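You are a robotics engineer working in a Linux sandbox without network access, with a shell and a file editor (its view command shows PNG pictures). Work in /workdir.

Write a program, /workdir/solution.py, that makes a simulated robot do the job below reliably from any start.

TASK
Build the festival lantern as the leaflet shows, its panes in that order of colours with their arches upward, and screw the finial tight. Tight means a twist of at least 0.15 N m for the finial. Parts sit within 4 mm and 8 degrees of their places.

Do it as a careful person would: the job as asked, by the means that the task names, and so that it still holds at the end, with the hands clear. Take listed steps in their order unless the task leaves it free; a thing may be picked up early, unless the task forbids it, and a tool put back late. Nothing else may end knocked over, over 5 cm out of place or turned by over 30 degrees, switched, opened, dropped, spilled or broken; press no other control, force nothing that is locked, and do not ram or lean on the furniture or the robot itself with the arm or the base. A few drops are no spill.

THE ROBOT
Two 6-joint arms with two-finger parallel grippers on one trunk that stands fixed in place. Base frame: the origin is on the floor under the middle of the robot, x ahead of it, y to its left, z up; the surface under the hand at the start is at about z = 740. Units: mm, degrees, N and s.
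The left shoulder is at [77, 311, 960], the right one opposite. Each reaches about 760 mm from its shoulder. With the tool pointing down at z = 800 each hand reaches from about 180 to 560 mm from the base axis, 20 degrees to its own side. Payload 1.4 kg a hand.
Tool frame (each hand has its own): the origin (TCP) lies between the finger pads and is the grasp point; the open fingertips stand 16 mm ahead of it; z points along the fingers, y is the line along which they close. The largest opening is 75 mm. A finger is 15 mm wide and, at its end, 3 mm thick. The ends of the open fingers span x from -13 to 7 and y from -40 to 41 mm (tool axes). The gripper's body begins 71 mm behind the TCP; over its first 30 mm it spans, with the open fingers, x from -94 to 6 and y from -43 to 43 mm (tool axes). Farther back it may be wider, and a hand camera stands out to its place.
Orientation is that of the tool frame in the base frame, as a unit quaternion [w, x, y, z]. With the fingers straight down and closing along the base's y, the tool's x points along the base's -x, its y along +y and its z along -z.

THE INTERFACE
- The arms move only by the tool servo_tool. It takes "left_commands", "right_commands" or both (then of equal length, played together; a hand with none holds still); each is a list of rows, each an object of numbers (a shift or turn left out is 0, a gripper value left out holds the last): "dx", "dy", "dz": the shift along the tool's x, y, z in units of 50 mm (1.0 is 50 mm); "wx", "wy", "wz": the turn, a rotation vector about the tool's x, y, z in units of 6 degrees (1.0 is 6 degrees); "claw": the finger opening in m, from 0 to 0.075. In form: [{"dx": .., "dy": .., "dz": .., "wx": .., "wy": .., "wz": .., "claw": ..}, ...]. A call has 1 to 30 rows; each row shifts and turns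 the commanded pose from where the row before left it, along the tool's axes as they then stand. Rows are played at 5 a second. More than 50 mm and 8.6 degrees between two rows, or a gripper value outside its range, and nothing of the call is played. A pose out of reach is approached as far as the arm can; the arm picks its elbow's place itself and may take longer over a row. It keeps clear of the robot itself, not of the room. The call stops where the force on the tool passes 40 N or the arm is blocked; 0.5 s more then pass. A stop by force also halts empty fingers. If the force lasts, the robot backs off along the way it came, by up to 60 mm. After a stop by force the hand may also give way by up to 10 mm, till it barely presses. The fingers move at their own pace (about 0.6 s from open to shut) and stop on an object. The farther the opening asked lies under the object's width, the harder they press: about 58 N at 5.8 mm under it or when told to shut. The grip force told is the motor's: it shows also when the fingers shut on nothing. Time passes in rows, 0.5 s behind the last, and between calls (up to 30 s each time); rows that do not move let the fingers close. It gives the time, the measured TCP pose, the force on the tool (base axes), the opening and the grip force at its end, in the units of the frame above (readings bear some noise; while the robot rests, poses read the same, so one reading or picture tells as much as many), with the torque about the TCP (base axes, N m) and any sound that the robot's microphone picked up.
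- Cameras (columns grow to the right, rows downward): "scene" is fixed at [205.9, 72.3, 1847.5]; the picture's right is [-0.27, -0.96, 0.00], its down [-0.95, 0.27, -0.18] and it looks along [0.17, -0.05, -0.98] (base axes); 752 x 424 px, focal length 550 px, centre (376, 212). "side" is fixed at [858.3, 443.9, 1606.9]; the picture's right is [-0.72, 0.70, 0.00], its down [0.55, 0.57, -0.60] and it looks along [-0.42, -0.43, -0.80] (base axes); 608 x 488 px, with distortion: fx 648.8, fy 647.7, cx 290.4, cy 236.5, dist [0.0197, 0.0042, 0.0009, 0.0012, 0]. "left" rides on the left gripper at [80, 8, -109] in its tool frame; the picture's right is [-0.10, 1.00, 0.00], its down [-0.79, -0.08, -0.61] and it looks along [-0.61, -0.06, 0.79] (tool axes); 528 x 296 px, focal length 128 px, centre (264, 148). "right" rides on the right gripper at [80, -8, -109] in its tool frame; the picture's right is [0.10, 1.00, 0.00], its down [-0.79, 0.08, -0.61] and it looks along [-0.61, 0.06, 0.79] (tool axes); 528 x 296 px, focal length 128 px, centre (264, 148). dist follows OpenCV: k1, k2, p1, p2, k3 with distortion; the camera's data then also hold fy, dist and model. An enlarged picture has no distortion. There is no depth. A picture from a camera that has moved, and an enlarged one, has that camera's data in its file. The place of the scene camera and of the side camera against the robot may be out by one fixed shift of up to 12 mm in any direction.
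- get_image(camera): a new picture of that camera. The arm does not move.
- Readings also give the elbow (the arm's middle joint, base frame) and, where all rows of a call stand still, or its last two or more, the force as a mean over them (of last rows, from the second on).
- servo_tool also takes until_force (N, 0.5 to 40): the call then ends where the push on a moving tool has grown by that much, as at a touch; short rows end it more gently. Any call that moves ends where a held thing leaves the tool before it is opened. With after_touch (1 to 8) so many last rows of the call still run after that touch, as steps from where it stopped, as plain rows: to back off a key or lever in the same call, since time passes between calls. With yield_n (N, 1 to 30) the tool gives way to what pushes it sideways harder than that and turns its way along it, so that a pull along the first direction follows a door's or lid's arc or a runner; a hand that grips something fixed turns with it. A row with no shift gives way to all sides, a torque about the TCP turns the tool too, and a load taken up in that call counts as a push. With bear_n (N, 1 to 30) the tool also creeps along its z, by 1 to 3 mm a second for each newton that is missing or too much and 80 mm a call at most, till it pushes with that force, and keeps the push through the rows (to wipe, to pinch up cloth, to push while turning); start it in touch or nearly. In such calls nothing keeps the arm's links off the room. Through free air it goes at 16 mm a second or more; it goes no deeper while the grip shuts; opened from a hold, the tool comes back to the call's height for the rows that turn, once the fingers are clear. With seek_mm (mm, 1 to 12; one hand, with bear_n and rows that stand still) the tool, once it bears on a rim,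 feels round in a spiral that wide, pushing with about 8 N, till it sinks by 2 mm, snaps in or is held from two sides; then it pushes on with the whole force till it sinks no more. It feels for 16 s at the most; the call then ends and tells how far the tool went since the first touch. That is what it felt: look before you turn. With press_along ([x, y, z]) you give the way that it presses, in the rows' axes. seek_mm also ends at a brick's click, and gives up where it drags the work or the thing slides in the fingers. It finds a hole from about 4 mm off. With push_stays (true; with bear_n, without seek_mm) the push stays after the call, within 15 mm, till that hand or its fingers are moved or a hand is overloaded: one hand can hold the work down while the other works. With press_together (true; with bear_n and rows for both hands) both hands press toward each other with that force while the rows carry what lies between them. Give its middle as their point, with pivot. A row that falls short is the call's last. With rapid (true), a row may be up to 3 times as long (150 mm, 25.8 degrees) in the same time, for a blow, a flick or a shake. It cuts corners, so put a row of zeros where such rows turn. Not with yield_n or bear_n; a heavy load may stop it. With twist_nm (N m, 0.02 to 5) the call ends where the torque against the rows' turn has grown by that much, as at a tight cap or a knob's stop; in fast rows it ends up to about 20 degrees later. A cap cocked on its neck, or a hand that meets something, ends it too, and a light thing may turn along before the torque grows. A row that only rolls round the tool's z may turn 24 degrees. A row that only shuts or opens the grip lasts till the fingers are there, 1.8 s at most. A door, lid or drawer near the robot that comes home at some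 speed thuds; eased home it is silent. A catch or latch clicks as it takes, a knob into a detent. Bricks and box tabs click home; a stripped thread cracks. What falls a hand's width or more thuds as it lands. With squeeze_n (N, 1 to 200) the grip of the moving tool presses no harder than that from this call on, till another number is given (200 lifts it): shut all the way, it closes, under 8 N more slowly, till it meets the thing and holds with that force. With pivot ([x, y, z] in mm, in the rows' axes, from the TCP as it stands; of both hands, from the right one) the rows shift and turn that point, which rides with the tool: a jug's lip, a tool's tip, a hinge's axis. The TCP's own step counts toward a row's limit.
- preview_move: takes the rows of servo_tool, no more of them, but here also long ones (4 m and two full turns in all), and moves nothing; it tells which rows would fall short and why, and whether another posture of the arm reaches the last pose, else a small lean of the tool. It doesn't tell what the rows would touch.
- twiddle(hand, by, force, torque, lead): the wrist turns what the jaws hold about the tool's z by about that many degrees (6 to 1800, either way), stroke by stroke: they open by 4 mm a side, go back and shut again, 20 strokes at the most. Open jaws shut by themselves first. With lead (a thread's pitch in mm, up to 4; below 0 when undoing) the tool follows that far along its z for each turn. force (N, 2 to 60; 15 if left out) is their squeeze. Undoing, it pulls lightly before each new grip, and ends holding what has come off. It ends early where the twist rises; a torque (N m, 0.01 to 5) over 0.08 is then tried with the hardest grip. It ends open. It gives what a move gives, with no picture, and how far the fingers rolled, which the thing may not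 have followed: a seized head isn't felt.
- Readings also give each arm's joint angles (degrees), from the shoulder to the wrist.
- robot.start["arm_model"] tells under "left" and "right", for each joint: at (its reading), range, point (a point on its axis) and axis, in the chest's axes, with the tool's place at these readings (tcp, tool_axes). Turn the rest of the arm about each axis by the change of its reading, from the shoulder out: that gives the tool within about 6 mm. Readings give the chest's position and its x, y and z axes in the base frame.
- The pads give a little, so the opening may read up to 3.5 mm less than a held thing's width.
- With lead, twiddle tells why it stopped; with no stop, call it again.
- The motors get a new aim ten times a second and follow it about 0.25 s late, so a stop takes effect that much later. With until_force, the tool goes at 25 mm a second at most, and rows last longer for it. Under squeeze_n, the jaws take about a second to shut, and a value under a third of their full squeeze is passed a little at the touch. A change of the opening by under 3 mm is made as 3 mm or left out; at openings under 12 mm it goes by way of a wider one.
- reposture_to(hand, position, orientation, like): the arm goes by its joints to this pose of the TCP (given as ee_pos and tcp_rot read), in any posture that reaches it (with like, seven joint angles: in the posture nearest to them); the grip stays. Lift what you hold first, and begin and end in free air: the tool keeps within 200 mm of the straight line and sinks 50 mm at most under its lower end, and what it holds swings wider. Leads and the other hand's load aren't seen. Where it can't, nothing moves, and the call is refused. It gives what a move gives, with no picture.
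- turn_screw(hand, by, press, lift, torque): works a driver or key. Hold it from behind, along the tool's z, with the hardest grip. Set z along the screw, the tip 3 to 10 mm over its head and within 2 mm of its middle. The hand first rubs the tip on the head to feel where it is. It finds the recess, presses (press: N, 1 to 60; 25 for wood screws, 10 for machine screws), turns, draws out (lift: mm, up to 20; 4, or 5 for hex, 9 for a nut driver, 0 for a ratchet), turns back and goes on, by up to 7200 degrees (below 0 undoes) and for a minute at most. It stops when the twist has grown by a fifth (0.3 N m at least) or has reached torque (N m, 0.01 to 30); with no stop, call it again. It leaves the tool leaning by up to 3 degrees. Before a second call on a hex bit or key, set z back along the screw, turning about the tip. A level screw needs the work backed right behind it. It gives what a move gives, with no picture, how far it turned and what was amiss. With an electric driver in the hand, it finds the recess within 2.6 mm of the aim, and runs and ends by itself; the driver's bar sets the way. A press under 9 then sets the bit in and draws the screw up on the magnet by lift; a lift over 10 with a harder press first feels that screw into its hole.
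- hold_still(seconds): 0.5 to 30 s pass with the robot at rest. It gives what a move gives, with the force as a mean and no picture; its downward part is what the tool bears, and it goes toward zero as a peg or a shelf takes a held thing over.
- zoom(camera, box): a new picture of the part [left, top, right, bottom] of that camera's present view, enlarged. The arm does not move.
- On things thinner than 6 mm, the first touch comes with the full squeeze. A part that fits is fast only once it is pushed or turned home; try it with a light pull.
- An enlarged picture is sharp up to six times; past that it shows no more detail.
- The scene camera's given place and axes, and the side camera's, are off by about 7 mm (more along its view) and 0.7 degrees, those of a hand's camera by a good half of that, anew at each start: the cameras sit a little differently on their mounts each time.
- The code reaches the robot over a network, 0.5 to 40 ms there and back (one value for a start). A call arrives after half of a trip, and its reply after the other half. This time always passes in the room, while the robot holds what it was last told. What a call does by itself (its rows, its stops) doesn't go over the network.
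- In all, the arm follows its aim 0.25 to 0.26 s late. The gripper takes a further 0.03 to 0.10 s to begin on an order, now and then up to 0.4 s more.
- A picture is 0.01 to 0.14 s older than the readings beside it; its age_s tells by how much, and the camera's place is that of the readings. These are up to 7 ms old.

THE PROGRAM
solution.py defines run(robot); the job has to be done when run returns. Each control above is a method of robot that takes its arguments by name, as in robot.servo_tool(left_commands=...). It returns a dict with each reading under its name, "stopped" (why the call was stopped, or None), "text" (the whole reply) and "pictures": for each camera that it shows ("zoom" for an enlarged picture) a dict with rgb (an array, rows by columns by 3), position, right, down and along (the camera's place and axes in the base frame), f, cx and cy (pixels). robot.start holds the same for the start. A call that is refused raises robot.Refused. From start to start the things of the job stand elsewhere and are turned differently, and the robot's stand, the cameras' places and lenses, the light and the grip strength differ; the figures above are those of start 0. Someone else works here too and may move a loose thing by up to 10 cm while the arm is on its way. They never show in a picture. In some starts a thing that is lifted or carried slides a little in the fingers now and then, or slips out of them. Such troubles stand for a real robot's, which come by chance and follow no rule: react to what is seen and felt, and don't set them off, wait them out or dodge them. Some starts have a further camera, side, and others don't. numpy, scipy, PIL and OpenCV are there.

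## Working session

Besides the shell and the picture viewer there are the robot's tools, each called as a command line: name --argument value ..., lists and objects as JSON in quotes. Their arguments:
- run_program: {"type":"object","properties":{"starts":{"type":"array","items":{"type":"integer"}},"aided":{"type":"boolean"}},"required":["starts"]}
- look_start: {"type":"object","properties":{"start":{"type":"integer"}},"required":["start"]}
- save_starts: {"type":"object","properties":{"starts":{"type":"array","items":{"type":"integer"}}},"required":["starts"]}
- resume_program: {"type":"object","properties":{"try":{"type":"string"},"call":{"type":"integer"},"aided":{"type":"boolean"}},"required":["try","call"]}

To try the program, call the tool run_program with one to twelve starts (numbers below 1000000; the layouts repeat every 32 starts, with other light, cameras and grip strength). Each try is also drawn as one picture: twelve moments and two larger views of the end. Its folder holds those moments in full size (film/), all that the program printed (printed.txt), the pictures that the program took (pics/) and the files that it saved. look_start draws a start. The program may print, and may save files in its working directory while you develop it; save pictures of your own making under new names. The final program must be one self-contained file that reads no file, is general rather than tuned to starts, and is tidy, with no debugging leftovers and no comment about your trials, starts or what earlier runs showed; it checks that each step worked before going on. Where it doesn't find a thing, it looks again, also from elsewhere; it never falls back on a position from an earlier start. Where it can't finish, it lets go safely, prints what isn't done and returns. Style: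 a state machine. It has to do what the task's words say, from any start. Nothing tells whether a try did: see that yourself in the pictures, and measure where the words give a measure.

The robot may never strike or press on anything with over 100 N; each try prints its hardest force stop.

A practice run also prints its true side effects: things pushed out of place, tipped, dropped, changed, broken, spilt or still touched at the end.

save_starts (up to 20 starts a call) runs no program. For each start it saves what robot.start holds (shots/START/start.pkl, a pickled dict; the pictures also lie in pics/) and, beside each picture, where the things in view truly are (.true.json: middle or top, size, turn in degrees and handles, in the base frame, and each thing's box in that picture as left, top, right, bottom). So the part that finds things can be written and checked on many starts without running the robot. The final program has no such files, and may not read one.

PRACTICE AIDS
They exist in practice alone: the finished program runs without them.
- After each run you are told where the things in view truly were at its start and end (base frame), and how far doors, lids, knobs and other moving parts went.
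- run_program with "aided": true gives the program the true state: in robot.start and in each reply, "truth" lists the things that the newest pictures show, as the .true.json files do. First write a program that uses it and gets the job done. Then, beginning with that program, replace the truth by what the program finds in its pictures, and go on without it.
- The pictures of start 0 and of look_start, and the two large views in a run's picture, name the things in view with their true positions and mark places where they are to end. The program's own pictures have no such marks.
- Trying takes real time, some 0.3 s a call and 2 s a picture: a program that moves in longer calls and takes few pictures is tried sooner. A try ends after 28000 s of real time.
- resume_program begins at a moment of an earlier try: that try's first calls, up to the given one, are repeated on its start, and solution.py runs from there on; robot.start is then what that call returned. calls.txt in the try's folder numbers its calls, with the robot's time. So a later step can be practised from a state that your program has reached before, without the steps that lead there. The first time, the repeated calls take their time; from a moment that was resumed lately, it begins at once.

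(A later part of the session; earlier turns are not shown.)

```bash
cd /workdir && cat src/h_arm.py src/f_linkage.py src/i_room.py
```

```text
# ---------------------------------------------------------------------------- cameras and arms

class Setback(Exception):
    """A step has not worked out."""


class Eye:
    """One of the robot's cameras."""

    def __init__(self, robot, name):
        picture = robot.start['pictures'][name]
        axes = squared(np.c_[picture['right'], picture['down'], picture['along']])
        self.robot, self.name, self.body = robot, name, Body(name, T=pose(picture['position'], axes))
        self.balances = []
        self.wide = self.view(picture)

    def view(self, picture, wide=True):
        balance = mat_colour(picture['rgb']) if wide else None
        if balance is not None:
            self.balances.append(balance)
        return View(picture, self.body, np.median(self.balances, 0) if self.balances else USUAL_MAT)

    def look(self):
        self.wide = self.view(self.robot.get_image(camera=self.name)['pictures'][self.name])
        return self.wide

    def zoom(self, point, radius):
        """An enlarged view of what lies within a radius of a point."""
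        size = self.wide.size
        far = max(carry(inverse(self.body.world), point)[2], 30.0)
        half = size * np.clip(radius * self.wide.f / far / size[1], 1 / 12, 0.49)
        middle = np.clip(self.wide.project(point) + 0.5, half, size - half)
        reply = self.robot.zoom(camera=self.name, box=[float(each) for each in np.r_[middle - half, middle + half]])
        return self.view(reply['pictures']['zoom'], wide=False)


class Arm:
    """An arm: where its hand truly is, and how to send it somewhere.

    The readings miss some faults: offsets of the joints, their sag under weight, play in the wrist, and the
    true places of the arm's foot and of its fingers. Each look through the hand's camera tells more about them.
    """

    FAULTS = np.r_[0.4, 0.45, 0.1, 2.2, 1.5, 1.6, 0.05, 0.05, 0.35, 0.9, 0.35, 0.05,
                   16, 12, 16, 0.4, 1.0, 0.7, 0.5, 0.5, 0.5, 0.2, 0.2, 0.2]
    DRIFT = np.r_[0.05, 0.03, 0.03, 0.08, 0.08, 0.08, np.zeros(6), 0.25, 0.25, 0.25, np.zeros(9)]
    PLAY = 11   # the fault that is the first joint's play
    FRICTION = np.r_[0.03, 0.12, 0.06, 0.10, 0.10, 0.10]     # how far each motor trails its aim
    ROW = ('dx', 'dy', 'dz', 'wx', 'wy', 'wz')

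    def __init__(self, robot, side):
        start = robot.start
        self.robot, self.side, self.outward = robot, side, 1 if side == 'left' else -1
        chest = pose(start['chest position'], squared(np.transpose(start['chest axes'])))
        self.linkage = Linkage(start['arm_model'][side], chest)
        self.tool, self.load, self.ready = Body('hand', T=self.reading_in(start)), None, False
        self.eye = Eye(robot, side)
        self.eye.body.attach(self.tool)
        self.eye.body.solids = CAMERA_SOLIDS
        self.board, self.faults, self.spread = np.eye(4), np.zeros(len(self.FAULTS)), np.diag(self.FAULTS ** 2)
        self.faults[self.PLAY] = 0.12
        self.sense, self.sag = np.zeros(6), np.zeros(6)     # which way each joint last went; how far it rests off its aim
        self.note(start)
        self.aim = self.read

    # where the hand is

    def reading_in(self, reply):
        return pose(reply[self.side + '_ee_pos'], Rotation.from_quat(np.roll(reply[self.side + '_tcp_rot'], -1)).as_matrix())

    def note(self, reply):
        self.read, self.stopped = self.reading_in(reply), reply.get('stopped')
        if f'{self.side} hand out of reach' in reply.get('text', ''):
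            self.stopped = self.stopped or 'out of reach'
        self.gap = reply[self.side + '_finger_gap']
        self.force, self.torque = np.array(reply[self.side + '_ft_force']), np.array(reply[self.side + '_torque'])
        self.tool.solids = hand_solids(round(self.gap))
        self.locate()

    def locate(self):
        root = pose(self.linkage.root)
        self.foot = inverse(self.board) @ root @ from_step(self.faults[12:18]) @ inverse(root)
        self.fingers = from_step(self.faults[18:])
        self.joints = self.linkage.solve(self.read, clip=True)
        self.joints = self.joints + self.give(self.joints) @ self.faults[:12]
        self.tool.T = self.pose_at(self.joints)

    def give(self, joints):
        """How far the joints stand from their readings for one unit of each of their faults."""
        T, points, axes = self.linkage.chain(joints)
        middles = np.r_[(points[1:3] + points[2:4]) / 2, points[4:5], carry(T, [[-44, 0, -100]])]
        borne = np.array([1.0, 1.0, 0.6, 0.9]) * (np.arange(6)[:, None] <= [1, 2, 3, 5])
        load = (np.cross(UP, borne @ middles - borne.sum(1)[:, None] * points) * axes).sum(1) / 100
        return np.c_[np.eye(6), np.diag(load)[:, 1:5], np.diag(np.tanh(10 * load))[:, 3], -np.diag(self.sense)[:, 0]]

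    def pose_at(self, joints):
        return self.foot @ self.linkage.chain(joints)[0] @ self.fingers

    def joints_for(self, T):
        return self.linkage.solve(inverse(self.foot) @ T @ inverse(self.fingers))

    def margin(self, joints):
        return self.linkage.margin(joints - self.faults[:6])

    def bones(self, joints):
        """The tool's pose at these joint angles, and points along the middle of the forearm and the wrist."""
        T, points, _ = self.linkage.chain(joints)
        T = self.foot @ T @ self.fingers
        elbow, wrist, hinge = carry(self.foot, points[2:5])
        crossing = carry(T, self.linkage.crossing)
        return T, np.r_[np.linspace(elbow, wrist, 8)[3:], np.linspace(wrist, crossing, 3)[1:],
                        np.linspace(crossing, crossing + 75 * unit(hinge - crossing), 3)[1:]]

    def distance(self, way, other):
        """How near to the other arm this one comes along a way, from middle to middle."""
        def points(arm, joints):
            T, links = arm.bones(joints)
            return np.r_[links, carry(T, [(0, 0, 0), (-70, 0, -80), (-20, 0, -80), (-45, 0, -160), (80, 0, -120)])]

        theirs = points(other, other.joints)
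        return min(np.linalg.norm(points(self, joints)[:, None] - theirs, axis=2).min() for joints in way)

    def reading_for(self, joints):
        """What the joints read when they stand at these angles."""
        nearly = joints - self.give(joints) @ self.faults[:12]
        return joints - self.give(nearly) @ self.faults[:12]

    def effects(self):
        """How the hand's pose, in its own frame, depends on the faults."""
        T, points, axes = self.linkage.chain(self.joints)
        points, axes = np.r_[points, [self.linkage.root] * 3], np.r_[axes, np.eye(3)]
        turns = np.c_[np.radians(np.cross(axes, T[:3, 3] - points)) @ T[:3, :3], axes @ T[:3, :3]].T
        return np.c_[turns[:, :6] @ self.give(self.joints), np.r_[T[:3, :3].T, np.zeros((3, 3))], turns[:, 6:], np.eye(6)]

    def doubt(self, wobble=1.0):
        """The covariance of the hand's pose before a look."""
        self.spread = self.spread + np.diag((wobble * self.DRIFT) ** 2)
        return self.effects() @ self.spread @ self.effects().T

    def forget(self):
        self.spread = np.diag(self.FAULTS ** 2)

    def learn(self, seen, doubt):
        """Takes in the pose of the hand that a look has shown, and its covariance."""
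        effects = self.effects()
        before = effects @ self.spread @ effects.T
        gain = self.spread @ effects.T @ np.linalg.inv(before)
        for _ in range(2):
            self.locate()
            self.faults = self.faults + gain @ to_step(inverse(self.tool.T) @ seen)
        self.spread = self.spread - gain @ (before - doubt) @ gain.T
        self.locate()

    # moving it

    def play(self, readings, claw=None, **options):
        """Aims the tool at one pose after another, a row each. Tells whether all rows were played."""
        steps = [to_step(inverse(a) @ b) / [50, 50, 50, 6, 6, 6] for a, b in zip([self.aim] + readings, readings)]
        rows = [dict(zip(self.ROW, map(float, step))) for step in steps]
        if claw is not None:
            rows[0]['claw'] = float(np.clip(claw, 0, 75)) / 1000
        for first in range(0, len(rows), 30):
            self.note(self.robot.servo_tool(**{self.side + '_commands': rows[first:first + 30]}, **options))
            self.aim = self.read if self.stopped else readings[min(first + 30, len(rows)) - 1]
            if self.stopped:
                return False
        return True

    def aims_for(self, way):
        """The aims that take the joints along a way, with a lead for their friction and play."""
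        aims = []
        for before, joints in zip([self.joints] + way, way):
            self.sense = np.clip(self.sense + (joints - before) / 0.08, -1, 1)
            aims.append(self.linkage.chain(self.reading_for(joints) + self.sense * self.FRICTION + self.sag)[0])
        return aims

    def follow(self, way, claw=None, free=True):
        """Moves by these joint angles; free tells that nothing is touched on the way."""
        aims = self.aims_for(way)
        if not self.play(aims + aims[-1:], claw):
            raise Setback(f'the {self.side} arm was stopped: {self.stopped}')
        if free:
            trail = self.linkage.solve(self.aim, True) - self.linkage.solve(self.read, True)
            self.sag = np.clip(0.4 * self.sag + 0.6 * (trail - self.sense * self.FRICTION), -1, 1)

    def line(self, start, end, pace):
        """Joint angles along the straight line between two poses."""
        far, angle = apart(start, end)
        count = math.ceil(max(far, 4.5 * angle, 0.01) / pace)
        way = self.joints_for(np.array([between(start, end, (k + 1) / count) for k in range(count)]))
        if self.margin(way).min() < 0:
            raise Setback(f'the {self.side} arm cannot reach there')
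        return list(way)

    def glide(self, T, pace=8.0, free=True):
        self.follow(self.line(self.tool.T, T, pace), free=free)

    def grips(self, width):
        return max(0.8, width - 4.5) < self.gap < width + 2.5

    def open(self, gap):
        self.play([self.aim] * 3, gap)

    def shut(self, squeeze):
        self.play([self.aim] * 6, 0, squeeze_n=squeeze)

# ---------------------------------------------------------------------------- an arm's joints

class Linkage:
    """The six moving joints of an arm, in the robot's base frame: turn, shoulder, elbow, and three at the wrist."""

    MOVING = [0, 1, 3, 4, 5, 6]

    def __init__(self, model, chest):
        self.rest = np.array(model['at'])[self.MOVING]
        self.limits = np.array(model['range'])[self.MOVING]
        self.points = carry(chest, np.array(model['point'])[self.MOVING])
        self.axes = unit(np.array(model['axis'])[self.MOVING] @ chest[:3, :3].T)
        self.tool = chest @ pose(model['tcp'], squared(np.array(model['tool_axes']).T))
        foot, shoulder, elbow, wrist, hinge, roll = self.points
        self.sense = np.sign(self.axes[0, 2])
        self.root = np.array([foot[0], foot[1], shoulder[2]])
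        self.offset = norm(shoulder - self.root)
        self.upper, self.fore = norm(elbow - shoulder), norm(wrist - elbow)
        self.kink = angle_between(wrist - elbow, UP) - self.rest[1] - self.rest[2]
        crossing = hinge + self.axes[4] * ((roll - hinge) @ self.axes[4])
        self.neck, self.crossing = norm(crossing - wrist), carry(inverse(self.tool), crossing)

    def chain(self, joints):
        """The tool's pose, and a point and the direction of each joint's axis."""
        T, points, axes = np.eye(4), [], []
        for point, axis, angle in zip(self.points, self.axes, joints - self.rest):
            points.append(carry(T, point))
            axes.append(T[:3, :3] @ axis)
            rotation = turn(axis * angle)
            T = T @ pose(point - rotation @ point, rotation)
        return T @ self.tool, np.array(points), np.array(axes)

    def solve(self, T, clip=False):
        """The joint angles for a tool pose, or for a stack of them; out of reach they are NaN, or clipped."""
        x, z = T[..., :3, 0], T[..., :3, 2]
        wrist = T[..., :3, 3] + T[..., :3, :3] @ self.crossing - self.root
        azimuth = np.arctan2(wrist[..., 1], wrist[..., 0])
        cosine, sine = np.cos(azimuth), np.sin(azimuth)
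        pitch = (np.arctan2(z[..., 0] * cosine + z[..., 1] * sine, z[..., 2]) + math.pi / 4) % (2 * math.pi) - math.pi / 4
        lean = np.arcsin(np.clip(z[..., 1] * cosine - z[..., 0] * sine, -1, 1))
        plain = np.stack([np.cos(pitch) * cosine, np.cos(pitch) * sine, -np.sin(pitch)], -1)
        roll = np.arctan2((x * np.cross(z, plain)).sum(-1), (x * plain).sum(-1))
        out = np.hypot(wrist[..., 0], wrist[..., 1]) - self.offset - self.neck * np.sin(pitch)
        up = wrist[..., 2] - self.neck * np.cos(pitch)
        stretch = (out ** 2 + up ** 2 - self.upper ** 2 - self.fore ** 2) / (2 * self.upper * self.fore)
        bend = np.where(clip | (np.abs(stretch) <= 1), np.arccos(np.clip(stretch, -1, 1)), np.nan)
        shoulder = np.arctan2(out, up) - np.arctan2(self.fore * np.sin(bend), self.upper + self.fore * np.cos(bend))
        elbow = bend - math.radians(self.kink)
        return np.degrees(np.stack([self.sense * azimuth, shoulder, elbow, pitch - shoulder - elbow,
                                    math.pi / 2 - self.sense * lean, self.sense * roll], -1))

    def margin(self, joints):
        """How far the joints are from their limits, and the elbow from straight."""
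        room = np.minimum(joints - self.limits[:, 0], self.limits[:, 1] - joints).min(-1)
        return np.nan_to_num(np.minimum(room, (joints[..., 2] + self.kink - 14) / 1.5), nan=-99)


# ---------------------------------------------------------------------------- what is in the way

class Bulk:
    """The room that a hand takes up at one opening, with what it holds, in the tool's frame."""

    def __init__(self, hulls):
        self.skin = np.concatenate([hull.skin(7.0) for hull in hulls])
        self.low, self.high = self.skin.min(0), self.skin.max(0)
        self.hulls = hulls

    @staticmethod
    @functools.cache
    def of_hand(gap):
        camera = box((70, -25, -140), (108, 25, -102))
        stalk = Hull(np.r_[camera, box((-20, -20, -150), (-10, 20, -105))], 'finger')
        return Bulk(hand_solids(gap) + [stalk])

    @staticmethod
    def of_load(part):
        low, high = part.skin.min(0), part.skin.max(0)
        if part.name in PANE_COLOURS:
            corners = box(low, high)
        else:
            corners = [polar(1.035 * high[1], angle, z) for angle in range(0, 360, 30) for z in (low[2], high[2])]
        return Bulk([Hull(carry(part.T, corners), 'other')])

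    def distance(self, points, limit):
        points = points[((points > self.low - limit) & (points < self.high + limit)).all(1)]
        return min([limit] + [distance_to(hull, points) for hull in self.hulls])


def distance_to(hull, points):
    return (hull.planes[:, :3] @ points.T + hull.planes[:, 3:]).max(0).min(initial=np.inf)


class Room:
    """The things round the robot, as far as they are known."""

    FAR = 25.0

    def __init__(self, board):
        self.fixtures, self.parts = fixtures(), []
        _, mat, self.base, stands = self.fixtures
        self.fittings, self.stands = (np.concatenate([solid.skin(3.0) for solid in solids])
                                      for solids in (self.base.solids[1:], stands.solids))
        table = box((-400, -1000, -60), (600, 1000, TABLE_Z))
        leaflet = [(x + 0.35 * z, y, z) for x in (LEAFLET_X, 400) for y in (-300, 330) for z in (TABLE_Z, 330)]
        chest = carry(inverse(board), box((-100, -450, 600), (163, 450, 853)))
        self.floors = [Hull(table, 'table'), mat.solids[0]]
        shoulders = [carry(inverse(board), [polar(67, angle, z) + [60, y, 0] for angle in range(0, 360, 30) for z in (600, 1000)])
                     for y in (-300, 300)]
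        self.walls = [Hull(corners, 'other') for corners in [leaflet, chest] + shoulders]

    def scene(self, *without):
        return self.fixtures + [part for part in self.parts if part not in without]

    def obstacles(self, *without):
        parts = [part for part in self.parts if part not in without and (part.parent is None or part.rides_on(self.base))]
        return np.concatenate([self.stands, carry(self.base.T, self.fittings)] + [carry(part.world, part.skin) for part in parts])

    def clearance(self, arm, joints, bulks, obstacles):
        """How far a hand, its load and its wrist are from the ground, and from all other things."""
        T, links = arm.bones(joints)
        skin = carry(T, np.concatenate([bulk.skin for bulk in bulks]))
        obstacles = obstacles[np.abs(obstacles - T[:3, 3]).max(1) < 330]
        local = carry(inverse(T), obstacles)
        high = obstacles[obstacles[:, 2] > links[:, 2].min() - 70][::3]
        around = [bulk.distance(local, self.FAR) for bulk in bulks]
        around += [min(distance_to(wall, skin) - 4, distance_to(wall, links) - 42) for wall in self.walls]
        around.append(np.linalg.norm(high[:, None] - links, axis=2).min(initial=np.inf) - 42)
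        below = [distance_to(floor, skin) for floor in self.floors]
        below.append(distance_to(self.base.solids[0], carry(inverse(self.base.T), skin)))
        return min(self.FAR, *below), min(around)
```

```bash
cd /workdir && cat src/j_plan.py x4.py
```

```text
# ---------------------------------------------------------------------------- planning

DOWN = np.diag([-1.0, 1.0, -1.0])   # fingers down, the camera toward the robot


@dataclasses.dataclass(frozen=True, eq=False)
class Grip:
    """A way to hold a part."""
    T: np.ndarray           # the tool's pose in the part's frame
    width: float
    cost: float
    squeeze: float = 30.0
    spare: float = 16.0     # how much wider than the part the fingers open to take it
    short: float = 0.0      # how far above its seat a pane has to be let go, for the pillars are in the way


def pinch(point, tilt, pad, spin=0):
    """The tool's pose that puts a place (x, z) of the pads on a point. A positive tilt lowers the camera's side."""
    rotation = turn([0, 0, spin]) @ DOWN @ turn([0, -tilt, 0])
    return pose(point - rotation @ [pad[0], 0, pad[1]], rotation)


@functools.cache
def grips_for(name):
    def fan(point, reach, width, tilts=range(-140, 141, 10), spin=0, cost=0.0, **more):
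        point = point * UP if np.isscalar(point) else np.array(point)
        return [Grip(pinch(point, tilt, (0.8, reach), spin), width, cost + min(abs(tilt) / 45, 2) ** 2, **more)
                for tilt in tilts]

    if name in PANE_COLOURS:
        faces = [grip for aside, tilts in ((0, range(-30, 31, 10)), (8, range(25, 46, 5)), (14, range(40, 56, 5)))
                 for grip in fan((0, aside, 79), 12, 4, tilts, 90, aside / 8, spare=14.0)]
        edges = [Grip(pinch((0, 0, 86 - EDGE_HOLD), tilt, (5.7 if tilt > 0 else -4.0, 16)), 47, 3 + abs(tilt) / 45,
                      squeeze=15.0, spare=12.0, short=EDGE_HOLD + 5.5) for tilt in (-45, -35, 25, 35, 45, 55)]
        return faces + edges + fan(60, 15, 47, cost=15.0, squeeze=20.0, spare=12.0)
    return {
        'holder': fan(11, 12, 46, spare=18.0),
        'candle': fan(22, 10, 38, spare=18.0),
        'pillar': fan(74, 6, 14.4) + fan(60, 13.5, 14.4, cost=3.0),
        'ring': [grip for spin in (90, 270) for grip in fan((58.4, 0, 7.5), 13.5, 25.2, range(-45, 46, 5), spin, squeeze=45.0)],
        'dome': fan(63, 12, 17.6, range(-60, 61, 5), squeeze=45.0),
        'bead': fan(8.5, 12.5, 25.2, range(-140, 141, 5)),
        'finial': fan(8, 12.5, 25.5, range(-140, 141, 5), squeeze=40.0),
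    }[name]


EDGE_HOLD = 4.5     # how much of a pane's side edges the fingertips take


@functools.cache
def likenesses(name):
    """The turns about its own axis that leave a part looking the same."""
    return np.array([spun(angle) for angle in range(0, 360, 180 if name in PANE_COLOURS else 60 if name == 'ring' else 10)])


class Spot(Body):
    """Where a part rests or is to rest.

    mouth is how far it goes into what takes it, and play how far it can lie off the middle there.
    Each way lists shifts by which it can come and go.
    """

    def __init__(self, T, mouth=0.0, play=0.3, parent=None, ways=None):
        super().__init__('spot', (), T, parent)
        self.mouth, self.play, self.slot = mouth, play, ways is not None
        self.ways = ways or [[(mouth + 3) * UP, (mouth + 20) * UP]]


@dataclasses.dataclass(frozen=True, eq=False)
class Stance:
    """How a hand holds a part at a spot."""
    arm: Arm
    grip: Grip
    spot: Spot
    likeness: np.ndarray    # how the part is turned on the spot
    way: list               # the shifts by which it comes and goes
    back: np.ndarray        # the shift by which the open hand comes and goes
    cost: float

    @property
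    def seat(self):
        return self.spot.world @ self.likeness

    @property
    def tool(self):
        return self.seat @ self.grip.T

    @property
    def short(self):
        return self.grip.short * self.spot.slot

    @property
    def opening(self):
        """How wide the fingers open there."""
        return min(75.0, self.grip.width + (EASE if self.short else self.grip.spare))


class Planner:
    """Finds hands, grips and stances for one part, among the other things as they stand."""

    LEAST_MARGIN = 3.0

    def __init__(self, room, arms, part):
        self.room, self.arms, self.part = room, arms, part
        self.obstacles = room.obstacles(part)

    def reachable(self, arm, grip, spot):
        """The stances that the joints allow, with the cost of their postures; the cheapest first."""
        turns = likenesses(self.part.name)
        tools = spot.world @ turns @ grip.T
        tools[:, 2, 3] += grip.short * spot.slot
        tips = tools[:, None, :3, 3] + HAND_CORNERS @ tools[:, :3, :3].swapaxes(1, 2)
        above = (tips[..., 2] - ground(tips)).min(1) > 0.3
        turns, tools = turns[above], tools[above]
        if not len(turns):
            return []
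        backs = 32 * unit(UP - tools[:, :3, 2])
        found = []
        for way in spot.ways:
            poses = np.repeat(tools[None], len(way) + 2, 0)
            poses[1, :, :3, 3] += backs
            poses[2:, :, :3, 3] += np.array(way)[:, None] - grip.short * spot.slot * UP
            joints = arm.joints_for(poses)
            margin = arm.margin(joints).min(0)
            cost = 30 / np.maximum(margin, 1) + ((joints[0, :, 4] - 90) / 45) ** 2 + (joints[0, :, 5] / 90) ** 2
            found += [(Stance(arm, grip, spot, turns[i], way, backs[i], cost[i]), joints[:, i])
                      for i in np.flatnonzero(margin > self.LEAST_MARGIN)]
        return sorted(found, key=lambda each: each[0].cost)

    def crowding(self, stance, joints):
        """The cost of how near to other things a stance brings the hand."""
        shut, wide = round(stance.grip.width), round(stance.opening)
        checks = [(joints[0], shut), (joints[0], shut if stance.short else wide), (joints[1], wide)]
        least = Room.FAR
        for posture, gap in checks + [(posture, shut) for posture in joints[2:]]:
            below, around = self.room.clearance(stance.arm, posture, [Bulk.of_hand(gap)], self.obstacles)
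            least = min(least, around)
            if below < 0.3 or least < 0.5:
                return np.inf
        return 60 / (least + 1) - 60 / (Room.FAR + 1)

    def stance(self, arm, grip, spot, limit=np.inf):
        """The cheapest stance of a hand with a grip at a spot; None if there is none under the limit."""
        best = None
        for stance, joints in self.reachable(arm, grip, spot)[:14]:
            if stance.cost >= limit:
                break
            cost = stance.cost + self.crowding(stance, joints)
            if cost < limit:
                best, limit = dataclasses.replace(stance, cost=cost), cost
        return best

    def holds(self, spot):
        """The best stance at a spot for each hand and grip that has one."""
        stances = [self.stance(arm, grip, spot) for arm in self.arms for grip in grips_for(self.part.name)]
        return sorted(filter(None, stances), key=lambda stance: stance.cost + stance.grip.cost)

    def link(self, holds, spot, limit=np.inf):
        """The cheapest way to have the part at a spot in one of these holds, as (cost, hold, stance at the spot)."""
        best = (limit, None, None)
        for hold in holds:
            cost = hold.cost + hold.grip.cost
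            other = self.stance(hold.arm, hold.grip, spot, best[0] - cost)
            if other:
                best = (cost + other.cost, hold, other)
        return best

    def rests(self):
        """Free spots where the part can be set down, the handiest first."""
        part, spots = self.part, []
        stands = PILLAR_STANDS if part.name == 'pillar' else PANE_STANDS if part.name in PANE_COLOURS else []
        others = [other for other in self.room.parts if other is not part]
        spots += [Spot(T, 12) for T in stands if all(norm(other.world[:3, 3] - T[:3, 3]) > 30 for other in others)]
        places = np.mgrid[-165:90:35, -370:380:37].reshape(2, -1).T
        free = np.linalg.norm(places[:, None] - self.obstacles[::5, :2], axis=2).min(1) - part.radius
        handy = np.abs(places[:, 1]) / 6 + np.abs(carry(self.arms[0].board, np.c_[places, 0 * free])[:, 0] - 390)
        chosen = []
        for i in np.argsort(handy - 2 * np.minimum(free, 70)):
            inside = (places[i] - part.radius > MAT_LOW).all() and (places[i] + part.radius < MAT_HIGH).all()
            if inside and free[i] > 22 and len(chosen) < 6 and all(norm(places[i] - other) > 60 for other in chosen):
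                chosen.append(places[i])
        rotations = [] if stands else [UPRIGHT]
        if part.world[2, 2] < 0.5 and part.name not in ('ring', 'dome'):
            rotations += [turn([0, 0, angle]) @ LYING for angle in range(0, 360, 30)]
        return spots + [Spot(part.resting(place, rotation)) for place in chosen for rotation in rotations]

    def transfer(self, takes, goal, direct=True):
        """The next move that brings the part to its goal, at once or by way of a rest: (cost, take, put)."""
        best = self.link(takes, goal) if direct else (np.inf, None, None)
        source = self.part.world
        puts = self.holds(goal) if takes and best[0] > DETOUR else []
        for rest in self.rests() if puts else []:
            if apart(rest.T, source)[0] > 25 or angle_between(rest.T[:3, 2], source[:3, 2]) > 15:
                cost, take, put = self.link(takes, rest, best[0] - DETOUR)
                if take:
                    more, onward, _ = self.link(puts, rest, best[0] - DETOUR / 2 - cost)
                    if onward:
                        best = (cost + more + DETOUR / 2, take, put)
        return best


DETOUR = 32.0       # from this cost on, a rest on the way is considered
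ELBOW_ROOM = 140.0  # how far the two arms keep apart, from middle to middle
EASE = 3.0          # how much the fingers open to let go in a narrow place
HAND_CORNERS = np.array([(x, y, z) for x, z in ((6.7, 16), (-5, 16), (-94, -60), (108, -102), (108, -140)) for y in (-4, 4)])


def raised(arm, joints, height):
    """The joint angles that put the hand so much higher, leaning outward no more than its reach asks; or None."""
    T = shifted(arm.pose_at(joints), height * UP)
    axis = unit(np.cross(T[:3, 3] - carry(arm.foot, arm.linkage.root), UP))
    options = arm.joints_for(np.array([pose(T[:3, 3], turn(axis * lean) @ T[:3, :3]) for lean in range(0, 70, 2)]))
    enough = np.flatnonzero(arm.margin(options) >= min(5.0, arm.margin(joints)))
    return options[enough[0]] if len(enough) else None


def divided(arm, a, b, pace):
    """Joint angles from a to b, so close that the hand moves no more than pace from one to the next."""
    poses = [arm.pose_at(joints) for joints in np.linspace(a, b, 7)]
    fastest = max(max(far, 4.2 * angle) for far, angle in map(apart, poses, poses[1:]))
    return list(np.linspace(a, b, math.ceil(6 * fastest / pace + 1e-6) + 1)[1:])


def route(room, arm, goal, gap):
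    """A free way for an arm to these joint angles: up, across and down, as a list of joint angles for each row."""
    bulks = [Bulk.of_hand(round(gap))] + ([Bulk.of_load(arm.load)] if arm.load else [])
    obstacles = room.obstacles()

    def clearance(joints):
        return min(room.clearance(arm, joints, bulks, obstacles))

    def ladder(foot):
        rungs = [(foot, clearance(foot))]
        for height in range(20, 260, 20):
            rung = raised(arm, foot, height)
            if rung is None or np.abs(rung - rungs[-1][0]).max() > 30 or clearance(rung) < min(rungs[0][1] - 1.5, 1.0):
                break
            rungs.append((rung, clearance(rung)))
        return rungs

    up, down = ladder(arm.joints), ladder(goal)
    for need in (15, 8, 3):
        for i, j in sorted(itertools.product(range(len(up)), range(len(down))), key=sum):
            if min(up[i][1], down[j][1]) < need:
                continue
            across = divided(arm, up[i][0], down[j][0], 10.0)
            if all(clearance(across[k]) >= need for k in np.argsort(np.arange(len(across)) * 0.618 % 1)):
                legs = [(a[0], b[0], min(a[1], b[1])) for rungs in (up[:i + 1], down[j::-1]) for a, b in zip(rungs, rungs[1:])]
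                way = [divided(arm, a, b, np.clip(1.5 * room_left, 7, 22)) for a, b, room_left in legs]
                way.insert(i, [up[i][0]] + divided(arm, up[i][0], down[j][0], 1.5 * need + 5) + [down[j][0]])
                return sum(way, [])
    raise Setback(f'no free way for the {arm.side} arm')


def lookout(room, arm, worker):
    """Joint angles from which an arm's camera sees the lantern, clear of the arm that works there; or None."""
    home = heading(carry(arm.foot, arm.linkage.root))
    bulks, obstacles = [Bulk.of_hand(75)], room.obstacles()
    for far, aside, tilt in itertools.product((320, 370, 430), (15, 0, 30, 45, 60), (25, 15, 35)):
        azimuth = home - aside * arm.outward
        rotation = turn([0, 0, azimuth + 180]) @ DOWN @ turn([0, -tilt, 0])
        joints = arm.joints_for(pose(polar(far, azimuth, 260) - rotation @ arm.eye.body.T[:3, 3], rotation))
        if (arm.margin(joints) > 5 and arm.distance([joints], worker) > ELBOW_ROOM + 30
                and min(room.clearance(arm, joints, bulks, obstacles)) > 20):
            return joints
    return None

_KD = []
_note = Arm.note
def _nt(self, reply):
    _note(self, reply)
    self.raw = np.array(reply[self.side + '_joint angles'])
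Arm.note = _nt
def _tr(tag):
    t = _TRUTH[0]; t = t['things'] if isinstance(t, dict) else t; job = _JOB[0]; a = job.arm
    d = {x['name'].split()[-1]: x for x in t}
    _KD.append(dict(tag=tag, aim=a.linkage.solve(a.aim, True), read=a.linkage.solve(a.read, True), F=a.force, M=a.torque, side=a.side)); _pickle.dump(_KD, open('kd.pkl', 'wb'))
    r = (job.part.world - a.tool.T)[:3, 3] / 1000
    log('LAB', tag, *[f"{k[0]} {(np.array(d[k]['centre']) - job.O)[:2]} y{d[k]['yaw']:.0f}" for k in ('dome', 'ring') if k in d], 'seen', job.part.world[:3, 3], 'F', a.force, f'Mz {a.torque[2] - np.cross(r, a.force)[2]:.2f}')
def _screw(self):
    arm, part, dome = self.arm, self.part, self.put.spot.parent
    def hand(az, z, tilt=50): return pose(dome.world[:3, 3] * [1, 1, 0] + z * UP) @ spun(az) @ pinch(8 * UP, tilt, (0.8, 12.5))
    def arc(T, by, extra, free):
        c = pose(dome.world[:3, 3]); n = math.ceil(abs(by) / 6)
        way = [shifted(c @ spun(by * (k + 1) / n) @ inverse(c) @ T, extra) for k in range(n)]
        q = arm.joints_for(np.array(way)); ok = np.cumprod(arm.margin(q) > 4).astype(bool)
        arm.follow(list(q[ok]), free=free); return ok.sum() * by / n
    def look():
        self.observe(arm, part.centre, 45, {part: part.doubt((0.4, 0.4, 1), 2), dome: dome.doubt((0.7, 0.7, 0.1), 0.1), dome.parent: dome.parent.doubt((0.7, 0.7, 0.1), 0.1)}, wobble=2)
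    def aim(T, n=3): arm.follow([arm.joints_for(T)] * n, free=False)
    def regrip(squeeze):
        self.unsway()
        arm.load = None; part.attach(dome); arm.open(36); look()
        z = part.world[2, 3]
        arm.glide(hand(heading(arm.tool.T[:3, 2]), z)); arc(arm.tool.T, hi - heading(arm.tool.T[:3, 2]), 0 * UP, True); look()
        for _ in range(3):
            arm.glide(hand(hi, part.world[2, 3])); look()
            if apart(arm.tool.T, hand(hi, part.world[2, 3]))[0] < 1.5: break
        arm.shut(squeeze); part.attach(arm.tool); arm.load = part
    az = np.arange(-180, 180, 3); q = arm.joints_for(np.array([hand(a, 197) for a in az])); az = az[arm.margin(q) > 6]; hi, lo = az.max(), az.min(); hi = min(hi, lo + 126)
    out = unit(-carry(arm.foot, arm.linkage.root) * [1, 1, 0]); push = -4 * UP - 2 * out
    turned = arc(arm.tool.T, -120, push, False); self.watch(2); _tr(f'first {turned}')
    for k in range(34):
        if part.world[2, 3] < 193.9: break
        z = part.world[2, 3]; aim(shifted(arm.tool.T, -self.sway()), 1)
        regrip(25)
        turned = arc(hand(hi, part.world[2, 3]), lo - hi, push, False); self.watch(2); _tr(f'run {k}')
    aim(arm.tool.T, 1)
    for N in (6, 10, 14, 20, 26, 32):
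        regrip(45); self.watch(2); z = part.world[2, 3]; extra = np.zeros(3); a = hi; _tr(f'N={N}')
        def T(): return pose(z * UP + extra) @ spun(a) @ pinch(8 * UP, 50, (0.8, 12.5))
        for _ in range(14):
            if arm.force[2] > N - 1: break
            extra += (-UP - 0.5 * out) * min(4, (N - arm.force[2]) / 1.0); aim(T()); self.watch(2); _tr(f'press {extra.round(1)}'); extra -= 0.7 * dome.world[:3, 3] * [1, 1, 0]
        for _ in range(9):
            arc(shifted(T(), -extra), -12, extra, False); a -= 12; aim(T()); self.watch(2); _tr(f'turn {hi - a} {extra.round(1)}'); extra -= 0.5 * dome.world[:3, 3] * [1, 1, 0]
        for _ in range(4):
            a += 2; aim(T()); self.watch(2); _tr('back')
            if arm.torque[2] < 0.08: break
        while extra[2] < -1:
            extra *= max(0, 1 + 5 / extra[2]); aim(T(), 1)
        self.watch(2); _tr('eased')
    regrip(20); arm.open(45)
    return State.END
Job.screw = _screw
```

```bash
cd /workdir && cat src/g_find.py src/d_vision.py
```

```text
# ---------------------------------------------------------------------------- finding things

UPRIGHT, UPSIDE_DOWN, LYING = np.eye(3), turn([180, 0, 0]), turn([0, 90, 0])
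RESTS = {   # the ways each part can lie, with the headings that differ
    'holder': [(UPRIGHT, 1), (UPSIDE_DOWN, 1), (LYING, 12)], 'candle': [(UPRIGHT, 1), (LYING, 24)],
    'pillar': [(UPRIGHT, 1), (LYING, 48)], 'ring': [(UPRIGHT @ turn([0, 0, 10 * k]), 1) for k in range(6)],
    'dome': [(UPRIGHT, 1), (turn([0, 140, 0]), 24)], 'bead': [(UPRIGHT, 1), (LYING, 12)],
    'finial': [(UPRIGHT, 1), (LYING, 24), (turn([0, 121, 0]), 24)],
    **{colour: [(UPRIGHT, 24), (LYING, 36)] for colour in PANE_COLOURS},
}


class Part(Body):
    """A loose part. Its origin is in the middle of its underside."""

    def __init__(self, name, T=None, steady=False):
        super().__init__(name, SOLIDS[name], T)
        self.steady = steady    # in a stand or in the lantern, so that it can serve as a landmark
        self.perched = False    # caught on something over the ground
        self.middle = self.solids[0].middle
        self.skin = np.concatenate([solid.skin(3.0) for solid in self.solids])
        self.radius = np.linalg.norm(self.skin - self.middle, axis=1).max()
        self.half_width = self.skin[:, 1].max()
        self.blur = 0.35 / self.half_width

    @property
    def centre(self):
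        return carry(self.world, self.middle)

    def doubt(self, shift, tilt, spin=None, about=None):
        """A covariance of its pose, for shifts along the world's axes and turns about its middle or another point."""
        frame = pose(self.middle if about is None else about, self.world[:3, :3].T)
        return scatter(frame, np.r_[np.broadcast_to(shift, 3), tilt, tilt, tilt if spin is None else spin])

    def doubt_in_hand(self, slide):
        """A covariance of its pose between two finger pads, where it can slide up or down and pivot."""
        play = 0.2 * slide
        return self.doubt((0, 0, slide), 0) + scatter(inverse(self.T) @ PADS, [play, 0.2, play, 0.3, 1.6 * slide, 0.3])

    def height_over_ground(self, T):
        points = carry(T, self.skin)
        return float((points[:, 2] - ground(points)).min())

    def slide_from(self, T):
        """How far its ends lie from where they would at another pose."""
        ends = [np.zeros(3), 2 * self.middle]
        return float(np.linalg.norm(carry(self.T, ends) - carry(T, ends), axis=1).max())

    def level(self):
        """Sets it exactly upright if it stands on even ground, and tells whether it does."""
        axis = self.T[:3, 2]
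        even = abs(axis[2]) > 0.998 and np.ptp(ground(carry(self.T, self.skin[np.abs(self.skin[:, 2] - self.middle[2] * (1 - axis[2])) < 3]))) == 0
        if even:
            rotation = swing_onto(axis, np.sign(axis[2]) * UP) @ self.T[:3, :3]
            self.T = pose(self.centre - rotation @ self.middle, rotation)
        return even

    def land(self, eye):
        """Shifts it along the line of sight till it rests on the ground, for pictures tell little of distance."""
        sight = unit(self.centre - eye)
        self.T = shifted(self.T, sight * np.clip(self.height_over_ground(self.T) / max(-sight[2], 0.5), -8, 8))

    def resting(self, place, rotation):
        """Its pose on the ground with its middle over this place, leaning on the mat's edge where it would."""
        beyond = np.r_[MAT_LOW - place[:2], place[:2] - MAT_HIGH]
        axis = [(0, -1, 0), (1, 0, 0), (0, 1, 0), (-1, 0, 0)][beyond.argmax()]
        poses = []
        for lean in (0, 5, 9, 14, 19, 25) if -3 < beyond.max() < self.radius else (0,):
            leaning = turn(np.multiply(axis, lean)) @ rotation
            T = pose(np.r_[place[:2], 0] - leaning @ self.middle, leaning)
            poses.append(shifted(T, -self.height_over_ground(T) * UP))
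        return min(poses, key=lambda T: carry(T, self.middle)[2])


def ground(points):
    """The height of the table, the mat or the lantern's base under each point."""
    flat = np.asarray(points)[..., :2]
    on_base = (np.abs(flat @ np.array([polar(1, angle)[:2] for angle in (0, 60, 120)]).T) < 76).all(-1)
    return np.where(on_base, FLOOR_Z, np.where(((flat > MAT_LOW) & (flat < MAT_HIGH)).all(-1), 0.0, TABLE_Z))


def find_board(view, height):
    """The board's pose in the frame of the view's camera, from the outline of its blue mat at about this height."""
    cell = 6.0
    x, y = np.mgrid[0:1000:cell, -900:900:cell]
    pixels = view.project(np.stack([x, y, np.full_like(x, height)], -1))
    blue = np.tanh(likelihood(view.colour(pixels), MATERIAL['mat']) - 1.0) * view.inside(pixels)
    best = (-np.inf, None)
    for yaw in range(-30, 31, 2):
        around = np.mgrid[-50:51, -90:91].transpose(1, 2, 0) * cell @ turn([0, 0, yaw])[:2, :2]
        beyond = np.maximum(MAT_LOW - around, around - MAT_HIGH).max(-1)
        shape = np.where(beyond < 0, 1.0, -1.0) * (np.abs(beyond) < 40)
        score = cv2.filter2D(blue.astype(np.float32), -1, shape.astype(np.float32), borderType=cv2.BORDER_CONSTANT)
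        i = np.unravel_index(score.argmax(), score.shape)
        best = max(best, (score[i], spun(yaw, (x[i], y[i], height))), key=lambda pair: pair[0])
    return best[1]


def window(view, part, wider, cells):
    """A square grid of pixels round a part, and the size in mm of one of its cells at the part's distance."""
    far = max(carry(inverse(view.camera.world), part.centre)[2], 1.1 * part.radius)
    middle = view.project(part.centre)
    half = wider * part.radius * view.f / far * math.hypot(1, norm(middle - view.centre) / view.f)
    steps = np.linspace(-half, half, cells)
    return middle + np.stack(np.meshgrid(steps, steps), -1), 2 * half / (cells - 1) * far / view.f


def evidence(view, part, others):
    """How much of a part's area in a view (in mm²) looks like it rather than like what lies behind; and that area."""
    pixels, cell = window(view, part, 1.15, 64)
    pixels = pixels[view.inside(pixels)]
    depth, material, _ = view.cast([part], pixels)
    pixels, material, depth = (each[np.isfinite(depth)] for each in (pixels, material, depth))
    behind_depth, behind, _ = view.cast(others, pixels)
    shows = (depth < behind_depth) & (material != behind)
    if not shows.any():
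        return 0.0, 0.0
    votes = vote(view.colour(pixels[shows][None])[0], material[shows], behind[shows])
    return float(votes.sum()) * cell ** 2, int(shows.sum()) * cell ** 2


def likely_places(view, part, others, low, high, count):
    """Places between two corners where a view has the part's colours and the other models do not explain them."""
    cell = 3.0
    x, y = np.mgrid[low[0]:high[0]:cell, low[1]:high[1]:cell]
    points = np.stack([x, y, ground(np.stack([x, y], -1)) + 8.0], -1)
    pixels = view.project(points)
    shows = view.inside(pixels)
    if not shows.any():
        return []
    behind, colour = view.cast(others, pixels[shows])[1], view.colour(pixels)[shows]
    materials = {int(material) for solid in part.solids for material in solid.material} - {MATERIAL['finger'], MATERIAL['bore']}
    gain = np.zeros(x.shape, np.float32)
    gain[shows] = np.max([vote(colour, material, behind) for material in materials], 0) * (behind != MATERIAL['other'])
    spot, around = (cv2.GaussianBlur(np.maximum(gain, 0), (0, 0), size * part.radius / cell) for size in (0.45, 1.3))
    gain = spot - around
    places = []
    while len(places) < count and gain.max() > 0.03:
        i = np.unravel_index(gain.argmax(), gain.shape)
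        places.append((float(gain[i]), view, points[i]))
        gain[np.hypot(x - x[i], y - y[i]) < 1.3 * part.radius] = 0
    return places


def likely_poses(view, part, others, place):
    """For each way that a part can lie, the pose near a place that suits a view best; for two headings if they differ."""
    part.T = part.resting(place, UPRIGHT)
    part.T = shifted(part.T, view.on_level(view.project(place), part.centre[2]) - part.centre)
    place = part.centre
    pixels, _ = window(view, part, 2.0, 72)
    colour, (behind_depth, behind, _) = view.colour(pixels), view.cast(others, pixels.reshape(-1, 2))
    shows = view.inside(pixels) & (behind_depth.reshape(72, 72) > norm(place - view.camera.world[:3, 3]) - 2 * part.radius)
    votes = {int(material): (vote(colour, material, behind.reshape(72, 72)) * shows).astype(np.float32)
             for solid in part.solids for material in solid.material}
    found = []
    for rest, headings in RESTS[part.name]:
        tried = []
        for k in range(headings):
            rotation = turn([0, 0, 360 * k / headings]) @ rest
            part.T = part.resting(place, rotation)
            depth, material, _ = view.cast([part], pixels[14:-14, 14:-14].reshape(-1, 2))
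            material = np.where(np.isfinite(depth), material, -1).reshape(44, 44)
            score = sum(cv2.matchTemplate(votes[m], (material == m).astype(np.float32), cv2.TM_CCORR) for m in votes)
            row, column = np.unravel_index(score.argmax(), score.shape)
            moved = view.on_level(view.project(part.centre) + pixels[row, column] - pixels[14, 14], part.centre[2])
            tried.append((float(score.max()), part.resting(moved, rotation)))
        best = max(range(headings), key=lambda k: tried[k][0])
        found += [(tried[k][0], view, tried[k][1]) for k in {best, (best + headings // 2) % headings}]
    return found


def settle(views, part, others, coarse):
    """Matches a resting part to the views. Gives how well they bear it out, as an area and as two shares."""
    for searches, shift, tilt in (([14, 9, 6], (6, 6, 2), 8), ([6, 4], (3, 3, 1.5), 8))[not coarse:]:
        match = Match(views, others + [part], {part: part.doubt(shift, tilt, 12)}, searches, [part], 3.0)
        part.land(views[0].camera.world[:3, 3])
    good, area = np.sum([evidence(view, part, others) for view in views], 0)
    return good, good / max(area, 1.0), match.support(within=2.0)[1]


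def find_part(views, part, others, low, high):
    """Searches the views for a part that rests between two corners. Sets its pose and tells whether it was found."""
    before = part.T
    places = [place for view in views for place in likely_places(view, part, others, low, high, 4)]
    poses = [each for _, view, place in sorted(places, key=lambda each: -each[0])[:7]
             for each in likely_poses(view, part, others, place)]
    best = (0.0, None)
    for _, view, T in sorted(poses, key=lambda each: -each[0])[:10]:
        part.T = T
        good, share, edges = settle([view], part, others, True)
        if share > 0.35 and edges > 0.4 and good > 0.25 * part.radius ** 2:
            usual = 0.7 if part.name == 'holder' and part.T[2, 2] < 0.8 else 1.0
            best = max(best, (good * edges * usual, part.T), key=lambda pair: pair[0])
    part.T = before if best[1] is None else best[1]
    return best[1] is not None


def find_among(views, part, others, poses, doubt):
    """Matches a part to the views from each of some poses, and keeps the best. Tells whether that one is borne out."""
    best = (0.0, poses[0])
    for T in poses:
        part.T = T
        match = Match(views, others + [part], {part: doubt()}, [18, 11, 7, 4], [part])
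        good, area = np.sum([evidence(view, part, others) for view in views], 0)
        count, edges = match.support(within=2.0)
        if good > 0.35 * area and edges > 0.45 and count > 10:
            best = max(best, (good / area * edges * (1.15 if T is poses[0] else 1), part.T), key=lambda pair: pair[0])
    part.T = best[1]
    return best[0] > 0

# ---------------------------------------------------------------------------- matching models to pictures

class View:
    """A picture, and the body that stands for its camera (x right, y down, z along the view)."""

    def __init__(self, picture, camera, balance):
        self.rgb, self.camera, self.balance = picture['rgb'], camera, balance
        self.f, self.centre = float(picture['f']), np.array([picture['cx'], picture['cy']], float) - 0.5
        self.size = np.array(self.rgb.shape[1::-1])
        self.smooth = cv2.GaussianBlur(self.rgb.astype(np.float32), (0, 0), 0.6)

    def project(self, points):
        local = carry(inverse(self.camera.world), points)
        return self.centre + self.f * local[..., :2] / np.maximum(local[..., 2:], 1e-3)

    def rays(self, pixels):
        flat = (np.asarray(pixels, float) - self.centre) / self.f
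        return unit(np.concatenate([flat, np.ones_like(flat[..., :1])], -1)) @ self.camera.world[:3, :3].T

    def on_level(self, pixels, z):
        """The points at height z that show at these pixels."""
        eye, rays = self.camera.world[:3, 3], self.rays(pixels)
        return eye + rays * ((z - eye[2]) / np.minimum(rays[..., 2:], -1e-6))

    def inside(self, pixels, border=0.0):
        return ((pixels >= border) & (pixels <= self.size - 1 - border)).all(-1)

    def sample(self, pixels):
        pixels = pixels.astype(np.float32)
        return cv2.remap(self.smooth, pixels[..., 0], pixels[..., 1], cv2.INTER_LINEAR, borderMode=cv2.BORDER_REPLICATE)

    def colour(self, pixels):
        return colour_of(self.sample(pixels)) - self.balance

    def cast(self, bodies, pixels):
        """Distance, material and body number of what the models show at these pixels."""
        eye, rays = self.camera.world[:3, 3], self.rays(pixels)
        depth, material, owner = np.full(len(rays), np.inf), np.zeros(len(rays), int), np.full(len(rays), -1)
        for number, body in enumerate(bodies):
            T = body.world
            local_eye, local_rays = (eye - T[:3, 3]) @ T[:3, :3], rays @ T[:3, :3]
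            for solid in body.solids:
                to_middle = solid.middle - local_eye
                beyond = to_middle @ to_middle - solid.reach ** 2
                i = np.flatnonzero(local_rays @ to_middle > (math.sqrt(beyond) if beyond > 0 else -np.inf))
                if len(i):
                    t, face = solid.hit(local_eye, local_rays[i])
                    nearer = t < depth[i]
                    i = i[nearer]
                    depth[i], material[i], owner[i] = t[nearer], face[nearer], number
        return depth, material, owner

    def outline(self, body, spacing):
        """Points along all edges of a body, about spacing pixels apart, and their directions, in its own frame."""
        eye = carry(inverse(body.world), self.camera.world[:3, 3])
        lines = np.concatenate([solid.lines(eye) for solid in body.solids])
        a, along = lines[:, 0] - eye, unit(lines[:, 1] - lines[:, 0])
        start = (a * along).sum(1)
        far = np.linalg.norm(a - start[:, None] * along, axis=1) + 1e-6
        first = np.arctan2(start, far)
        sweep = np.arctan2(start + np.linalg.norm(lines[:, 1] - lines[:, 0], axis=1), far) - first
        i, share = spread(np.round(sweep * self.f / spacing).astype(int))
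        points = [lines[i, 0] + along[i] * (far[i] * np.tan(first[i] + share * sweep[i]) - start[i])[:, None]]
        directions = [along[i]]
        circles = np.concatenate([solid.circles for solid in body.solids])
        size = circles[:, 3] * self.f / np.linalg.norm(circles[:, :3] - eye, axis=1)
        i, share = spread(np.minimum(np.round(2 * math.pi * size / spacing), 200).astype(int))
        cosine, sine = np.cos(2 * math.pi * share), np.sin(2 * math.pi * share)
        points.append(circles[i, :3] + circles[i, 3:] * np.c_[cosine, sine, 0 * sine])
        directions.append(np.c_[-sine, cosine, 0 * sine])
        return np.concatenate(points), np.concatenate(directions)


class Edges:
    """The places where a body's model shows a change of material in a view, and where the picture shows it."""

    REACH = 8

    def __init__(self, view, body, scene, search, spacing):
        self.view, self.body = view, body
        local, directions = view.outline(body, spacing)
        T, eye = body.world, view.camera.world[:3, 3]
        points = carry(T, local)
        pixels = view.project(points)
        i = np.flatnonzero(view.inside(pixels, 3))
        along = unit(view.project(points[i] + 0.01 * directions[i] @ T[:3, :3].T) - pixels[i])
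        normal = along[:, ::-1] * [1, -1]
        depth, sides, _ = view.cast(scene, np.r_[pixels[i] - 0.004 * normal, pixels[i] + 0.004 * normal])
        depth, sides = depth.reshape(2, -1), sides.reshape(2, -1)
        keep = (np.abs(depth.min(0) - np.linalg.norm(points[i] - eye, axis=1)) < 1.2) & DISTINCT[sides[0], sides[1]]
        i, normal, sides = i[keep], normal[keep], sides[:, keep]
        step = max(0.75, search / self.REACH)
        clear = view.cast(scene, np.r_[pixels[i] - 2.6 * step * normal, pixels[i] + 2.6 * step * normal])[1]
        keep = ~DISTINCT[clear.reshape(2, -1), sides].any(0)
        self.index, self.normal, self.sides = i[keep], normal[keep], sides[:, keep]
        self.local, self.found, self.weight = local[self.index], pixels[self.index], np.zeros(len(self.index))
        self.swelling = body.blur * ((self.found - view.project(carry(T, body.solids[0].middle))) * self.normal).sum(1)
        if len(self.index):
            self.search(step, search)

    def search(self, step, search):
        """Finds the step from the one material to the other across each edge, then its steepest place."""
        half = 3
        offsets = np.arange(-self.REACH - half, self.REACH + half + 1) * step
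        colour = self.view.colour(self.found[:, None] + offsets[:, None] * self.normal[:, None])
        votes = vote(colour, self.sides[1][:, None], self.sides[0][:, None])
        count = len(offsets) - 2 * half
        score = sum(votes[:, half + k:half + k + count] - votes[:, half - k:half - k + count] for k in (1, 2, 3)) / 6
        offsets = offsets[half:-half]
        best = (score - 0.25 * (offsets / search) ** 2).argmax(1)
        self.weight = np.clip((score[np.arange(len(best)), best] - 0.25) / 0.4, 0, 1)
        fine = offsets[best, None] + np.linspace(-3, 3, 13) * step
        rgb = self.view.sample(self.found[:, None] + fine[..., None] * self.normal[:, None])
        change = unit(rgb[:, -3:].mean(1) - rgb[:, :3].mean(1))
        slope = np.maximum(np.einsum('nkc,nc->nk', np.diff(rgb, axis=1), change), 0) ** 2 + 1e-9
        offset = (slope * (fine[:, 1:] + fine[:, :-1]) / 2).sum(1) / slope.sum(1)
        self.found = self.found + offset[:, None] * self.normal

    def misses(self):
        """How far, in pixels, the picture's edges lie from the model's."""
        return ((self.found - self.view.project(carry(self.body.world, self.local))) * self.normal).sum(1)

    def jacobian(self, free):
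        """How the model's edges move for steps of the free bodies, each in its own frame."""
        C, points = self.view.camera.world, carry(self.body.world, self.local)
        seen = carry(inverse(C), points)
        pull = np.c_[self.normal, -(self.normal * seen[:, :2]).sum(1) / seen[:, 2]] * self.view.f / seen[:, 2:]
        pull = pull @ C[:3, :3].T
        columns = []
        for body in free:
            sign, T = self.body.rides_on(body) - self.view.camera.rides_on(body), body.world
            lever = np.cross(points - T[:3, 3], pull) * math.pi / 180
            columns.append(sign * np.c_[pull @ T[:3, :3], lever @ T[:3, :3]])
        return np.concatenate(columns, 1)


class Match:
    """Moves some bodies till the models' edges lie on the pictures' edges.

    free maps each body that may move to how far it may be off: six deviations in its own frame, or a covariance.
    """

    EDGE_NOISE = 1.0

    def __init__(self, views, scene, free, searches, use=None, spacing=5.0):
        self.free = list(free)
        self.start = [body.T.copy() for body in self.free]
        self.prior = np.zeros((6 * len(free), 6 * len(free)))
        for k, doubt in enumerate(free.values()):
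            doubt = np.asarray(doubt, float)
            self.prior[6 * k:6 * k + 6, 6 * k:6 * k + 6] = np.linalg.inv(np.diag(doubt ** 2) if doubt.ndim == 1 else doubt)
        self.covariance = np.linalg.inv(self.prior)
        for search in searches:
            self.edges = [Edges(view, body, scene, search, spacing) for view in views for body in use or scene
                          if body.solids and any(body.rides_on(f) != view.camera.rides_on(f) for f in free)]
            self.edges = [edges for edges in self.edges if len(edges.index)]
            for tolerance in (0.5, 0.3, 0.2, 0.2):
                self.improve(max(0.7, tolerance * search), max(1.0, search / 4))

    def improve(self, tolerance, coarseness):
        drift = np.concatenate([to_step(inverse(start) @ body.T) for start, body in zip(self.start, self.free)])
        normal, pull = self.prior.copy(), -self.prior @ drift
        for edges in self.edges:
            misses, jacobian = edges.misses(), edges.jacobian(self.free)
            weight = edges.weight / (1 + (misses / tolerance) ** 2) ** 2 / (self.EDGE_NOISE * coarseness) ** 2
            terms = np.c_[jacobian, misses]
            sums, size = terms.T @ (terms * weight[:, None]), (weight * edges.swelling) @ terms
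            sums -= np.outer(size, size) / (1 + weight @ edges.swelling ** 2)   # a wrong size tells nothing
            normal += sums[:-1, :-1]
            pull += sums[:-1, -1]
        self.covariance = np.linalg.inv(normal)
        for body, step in zip(self.free, (self.covariance @ pull).reshape(-1, 6)):
            body.T = body.T @ from_step(step)

    def doubt(self, body):
        k = 6 * self.free.index(body)
        return self.covariance[k:k + 6, k:k + 6]

    def support(self, body=None, within=1.5):
        """How many edge points (of a body, or of all) the pictures bear out, and what share of them that is."""
        chosen = [edges for edges in self.edges if body is None or edges.body is body]
        good = sum(float((edges.weight * (np.abs(edges.misses()) < within)).sum()) for edges in chosen)
        return good, good / max(1, sum(len(edges.index) for edges in chosen))


    def shows(self, body):
        count, share = self.support(body)
        return count > 8 and share > 0.42
```

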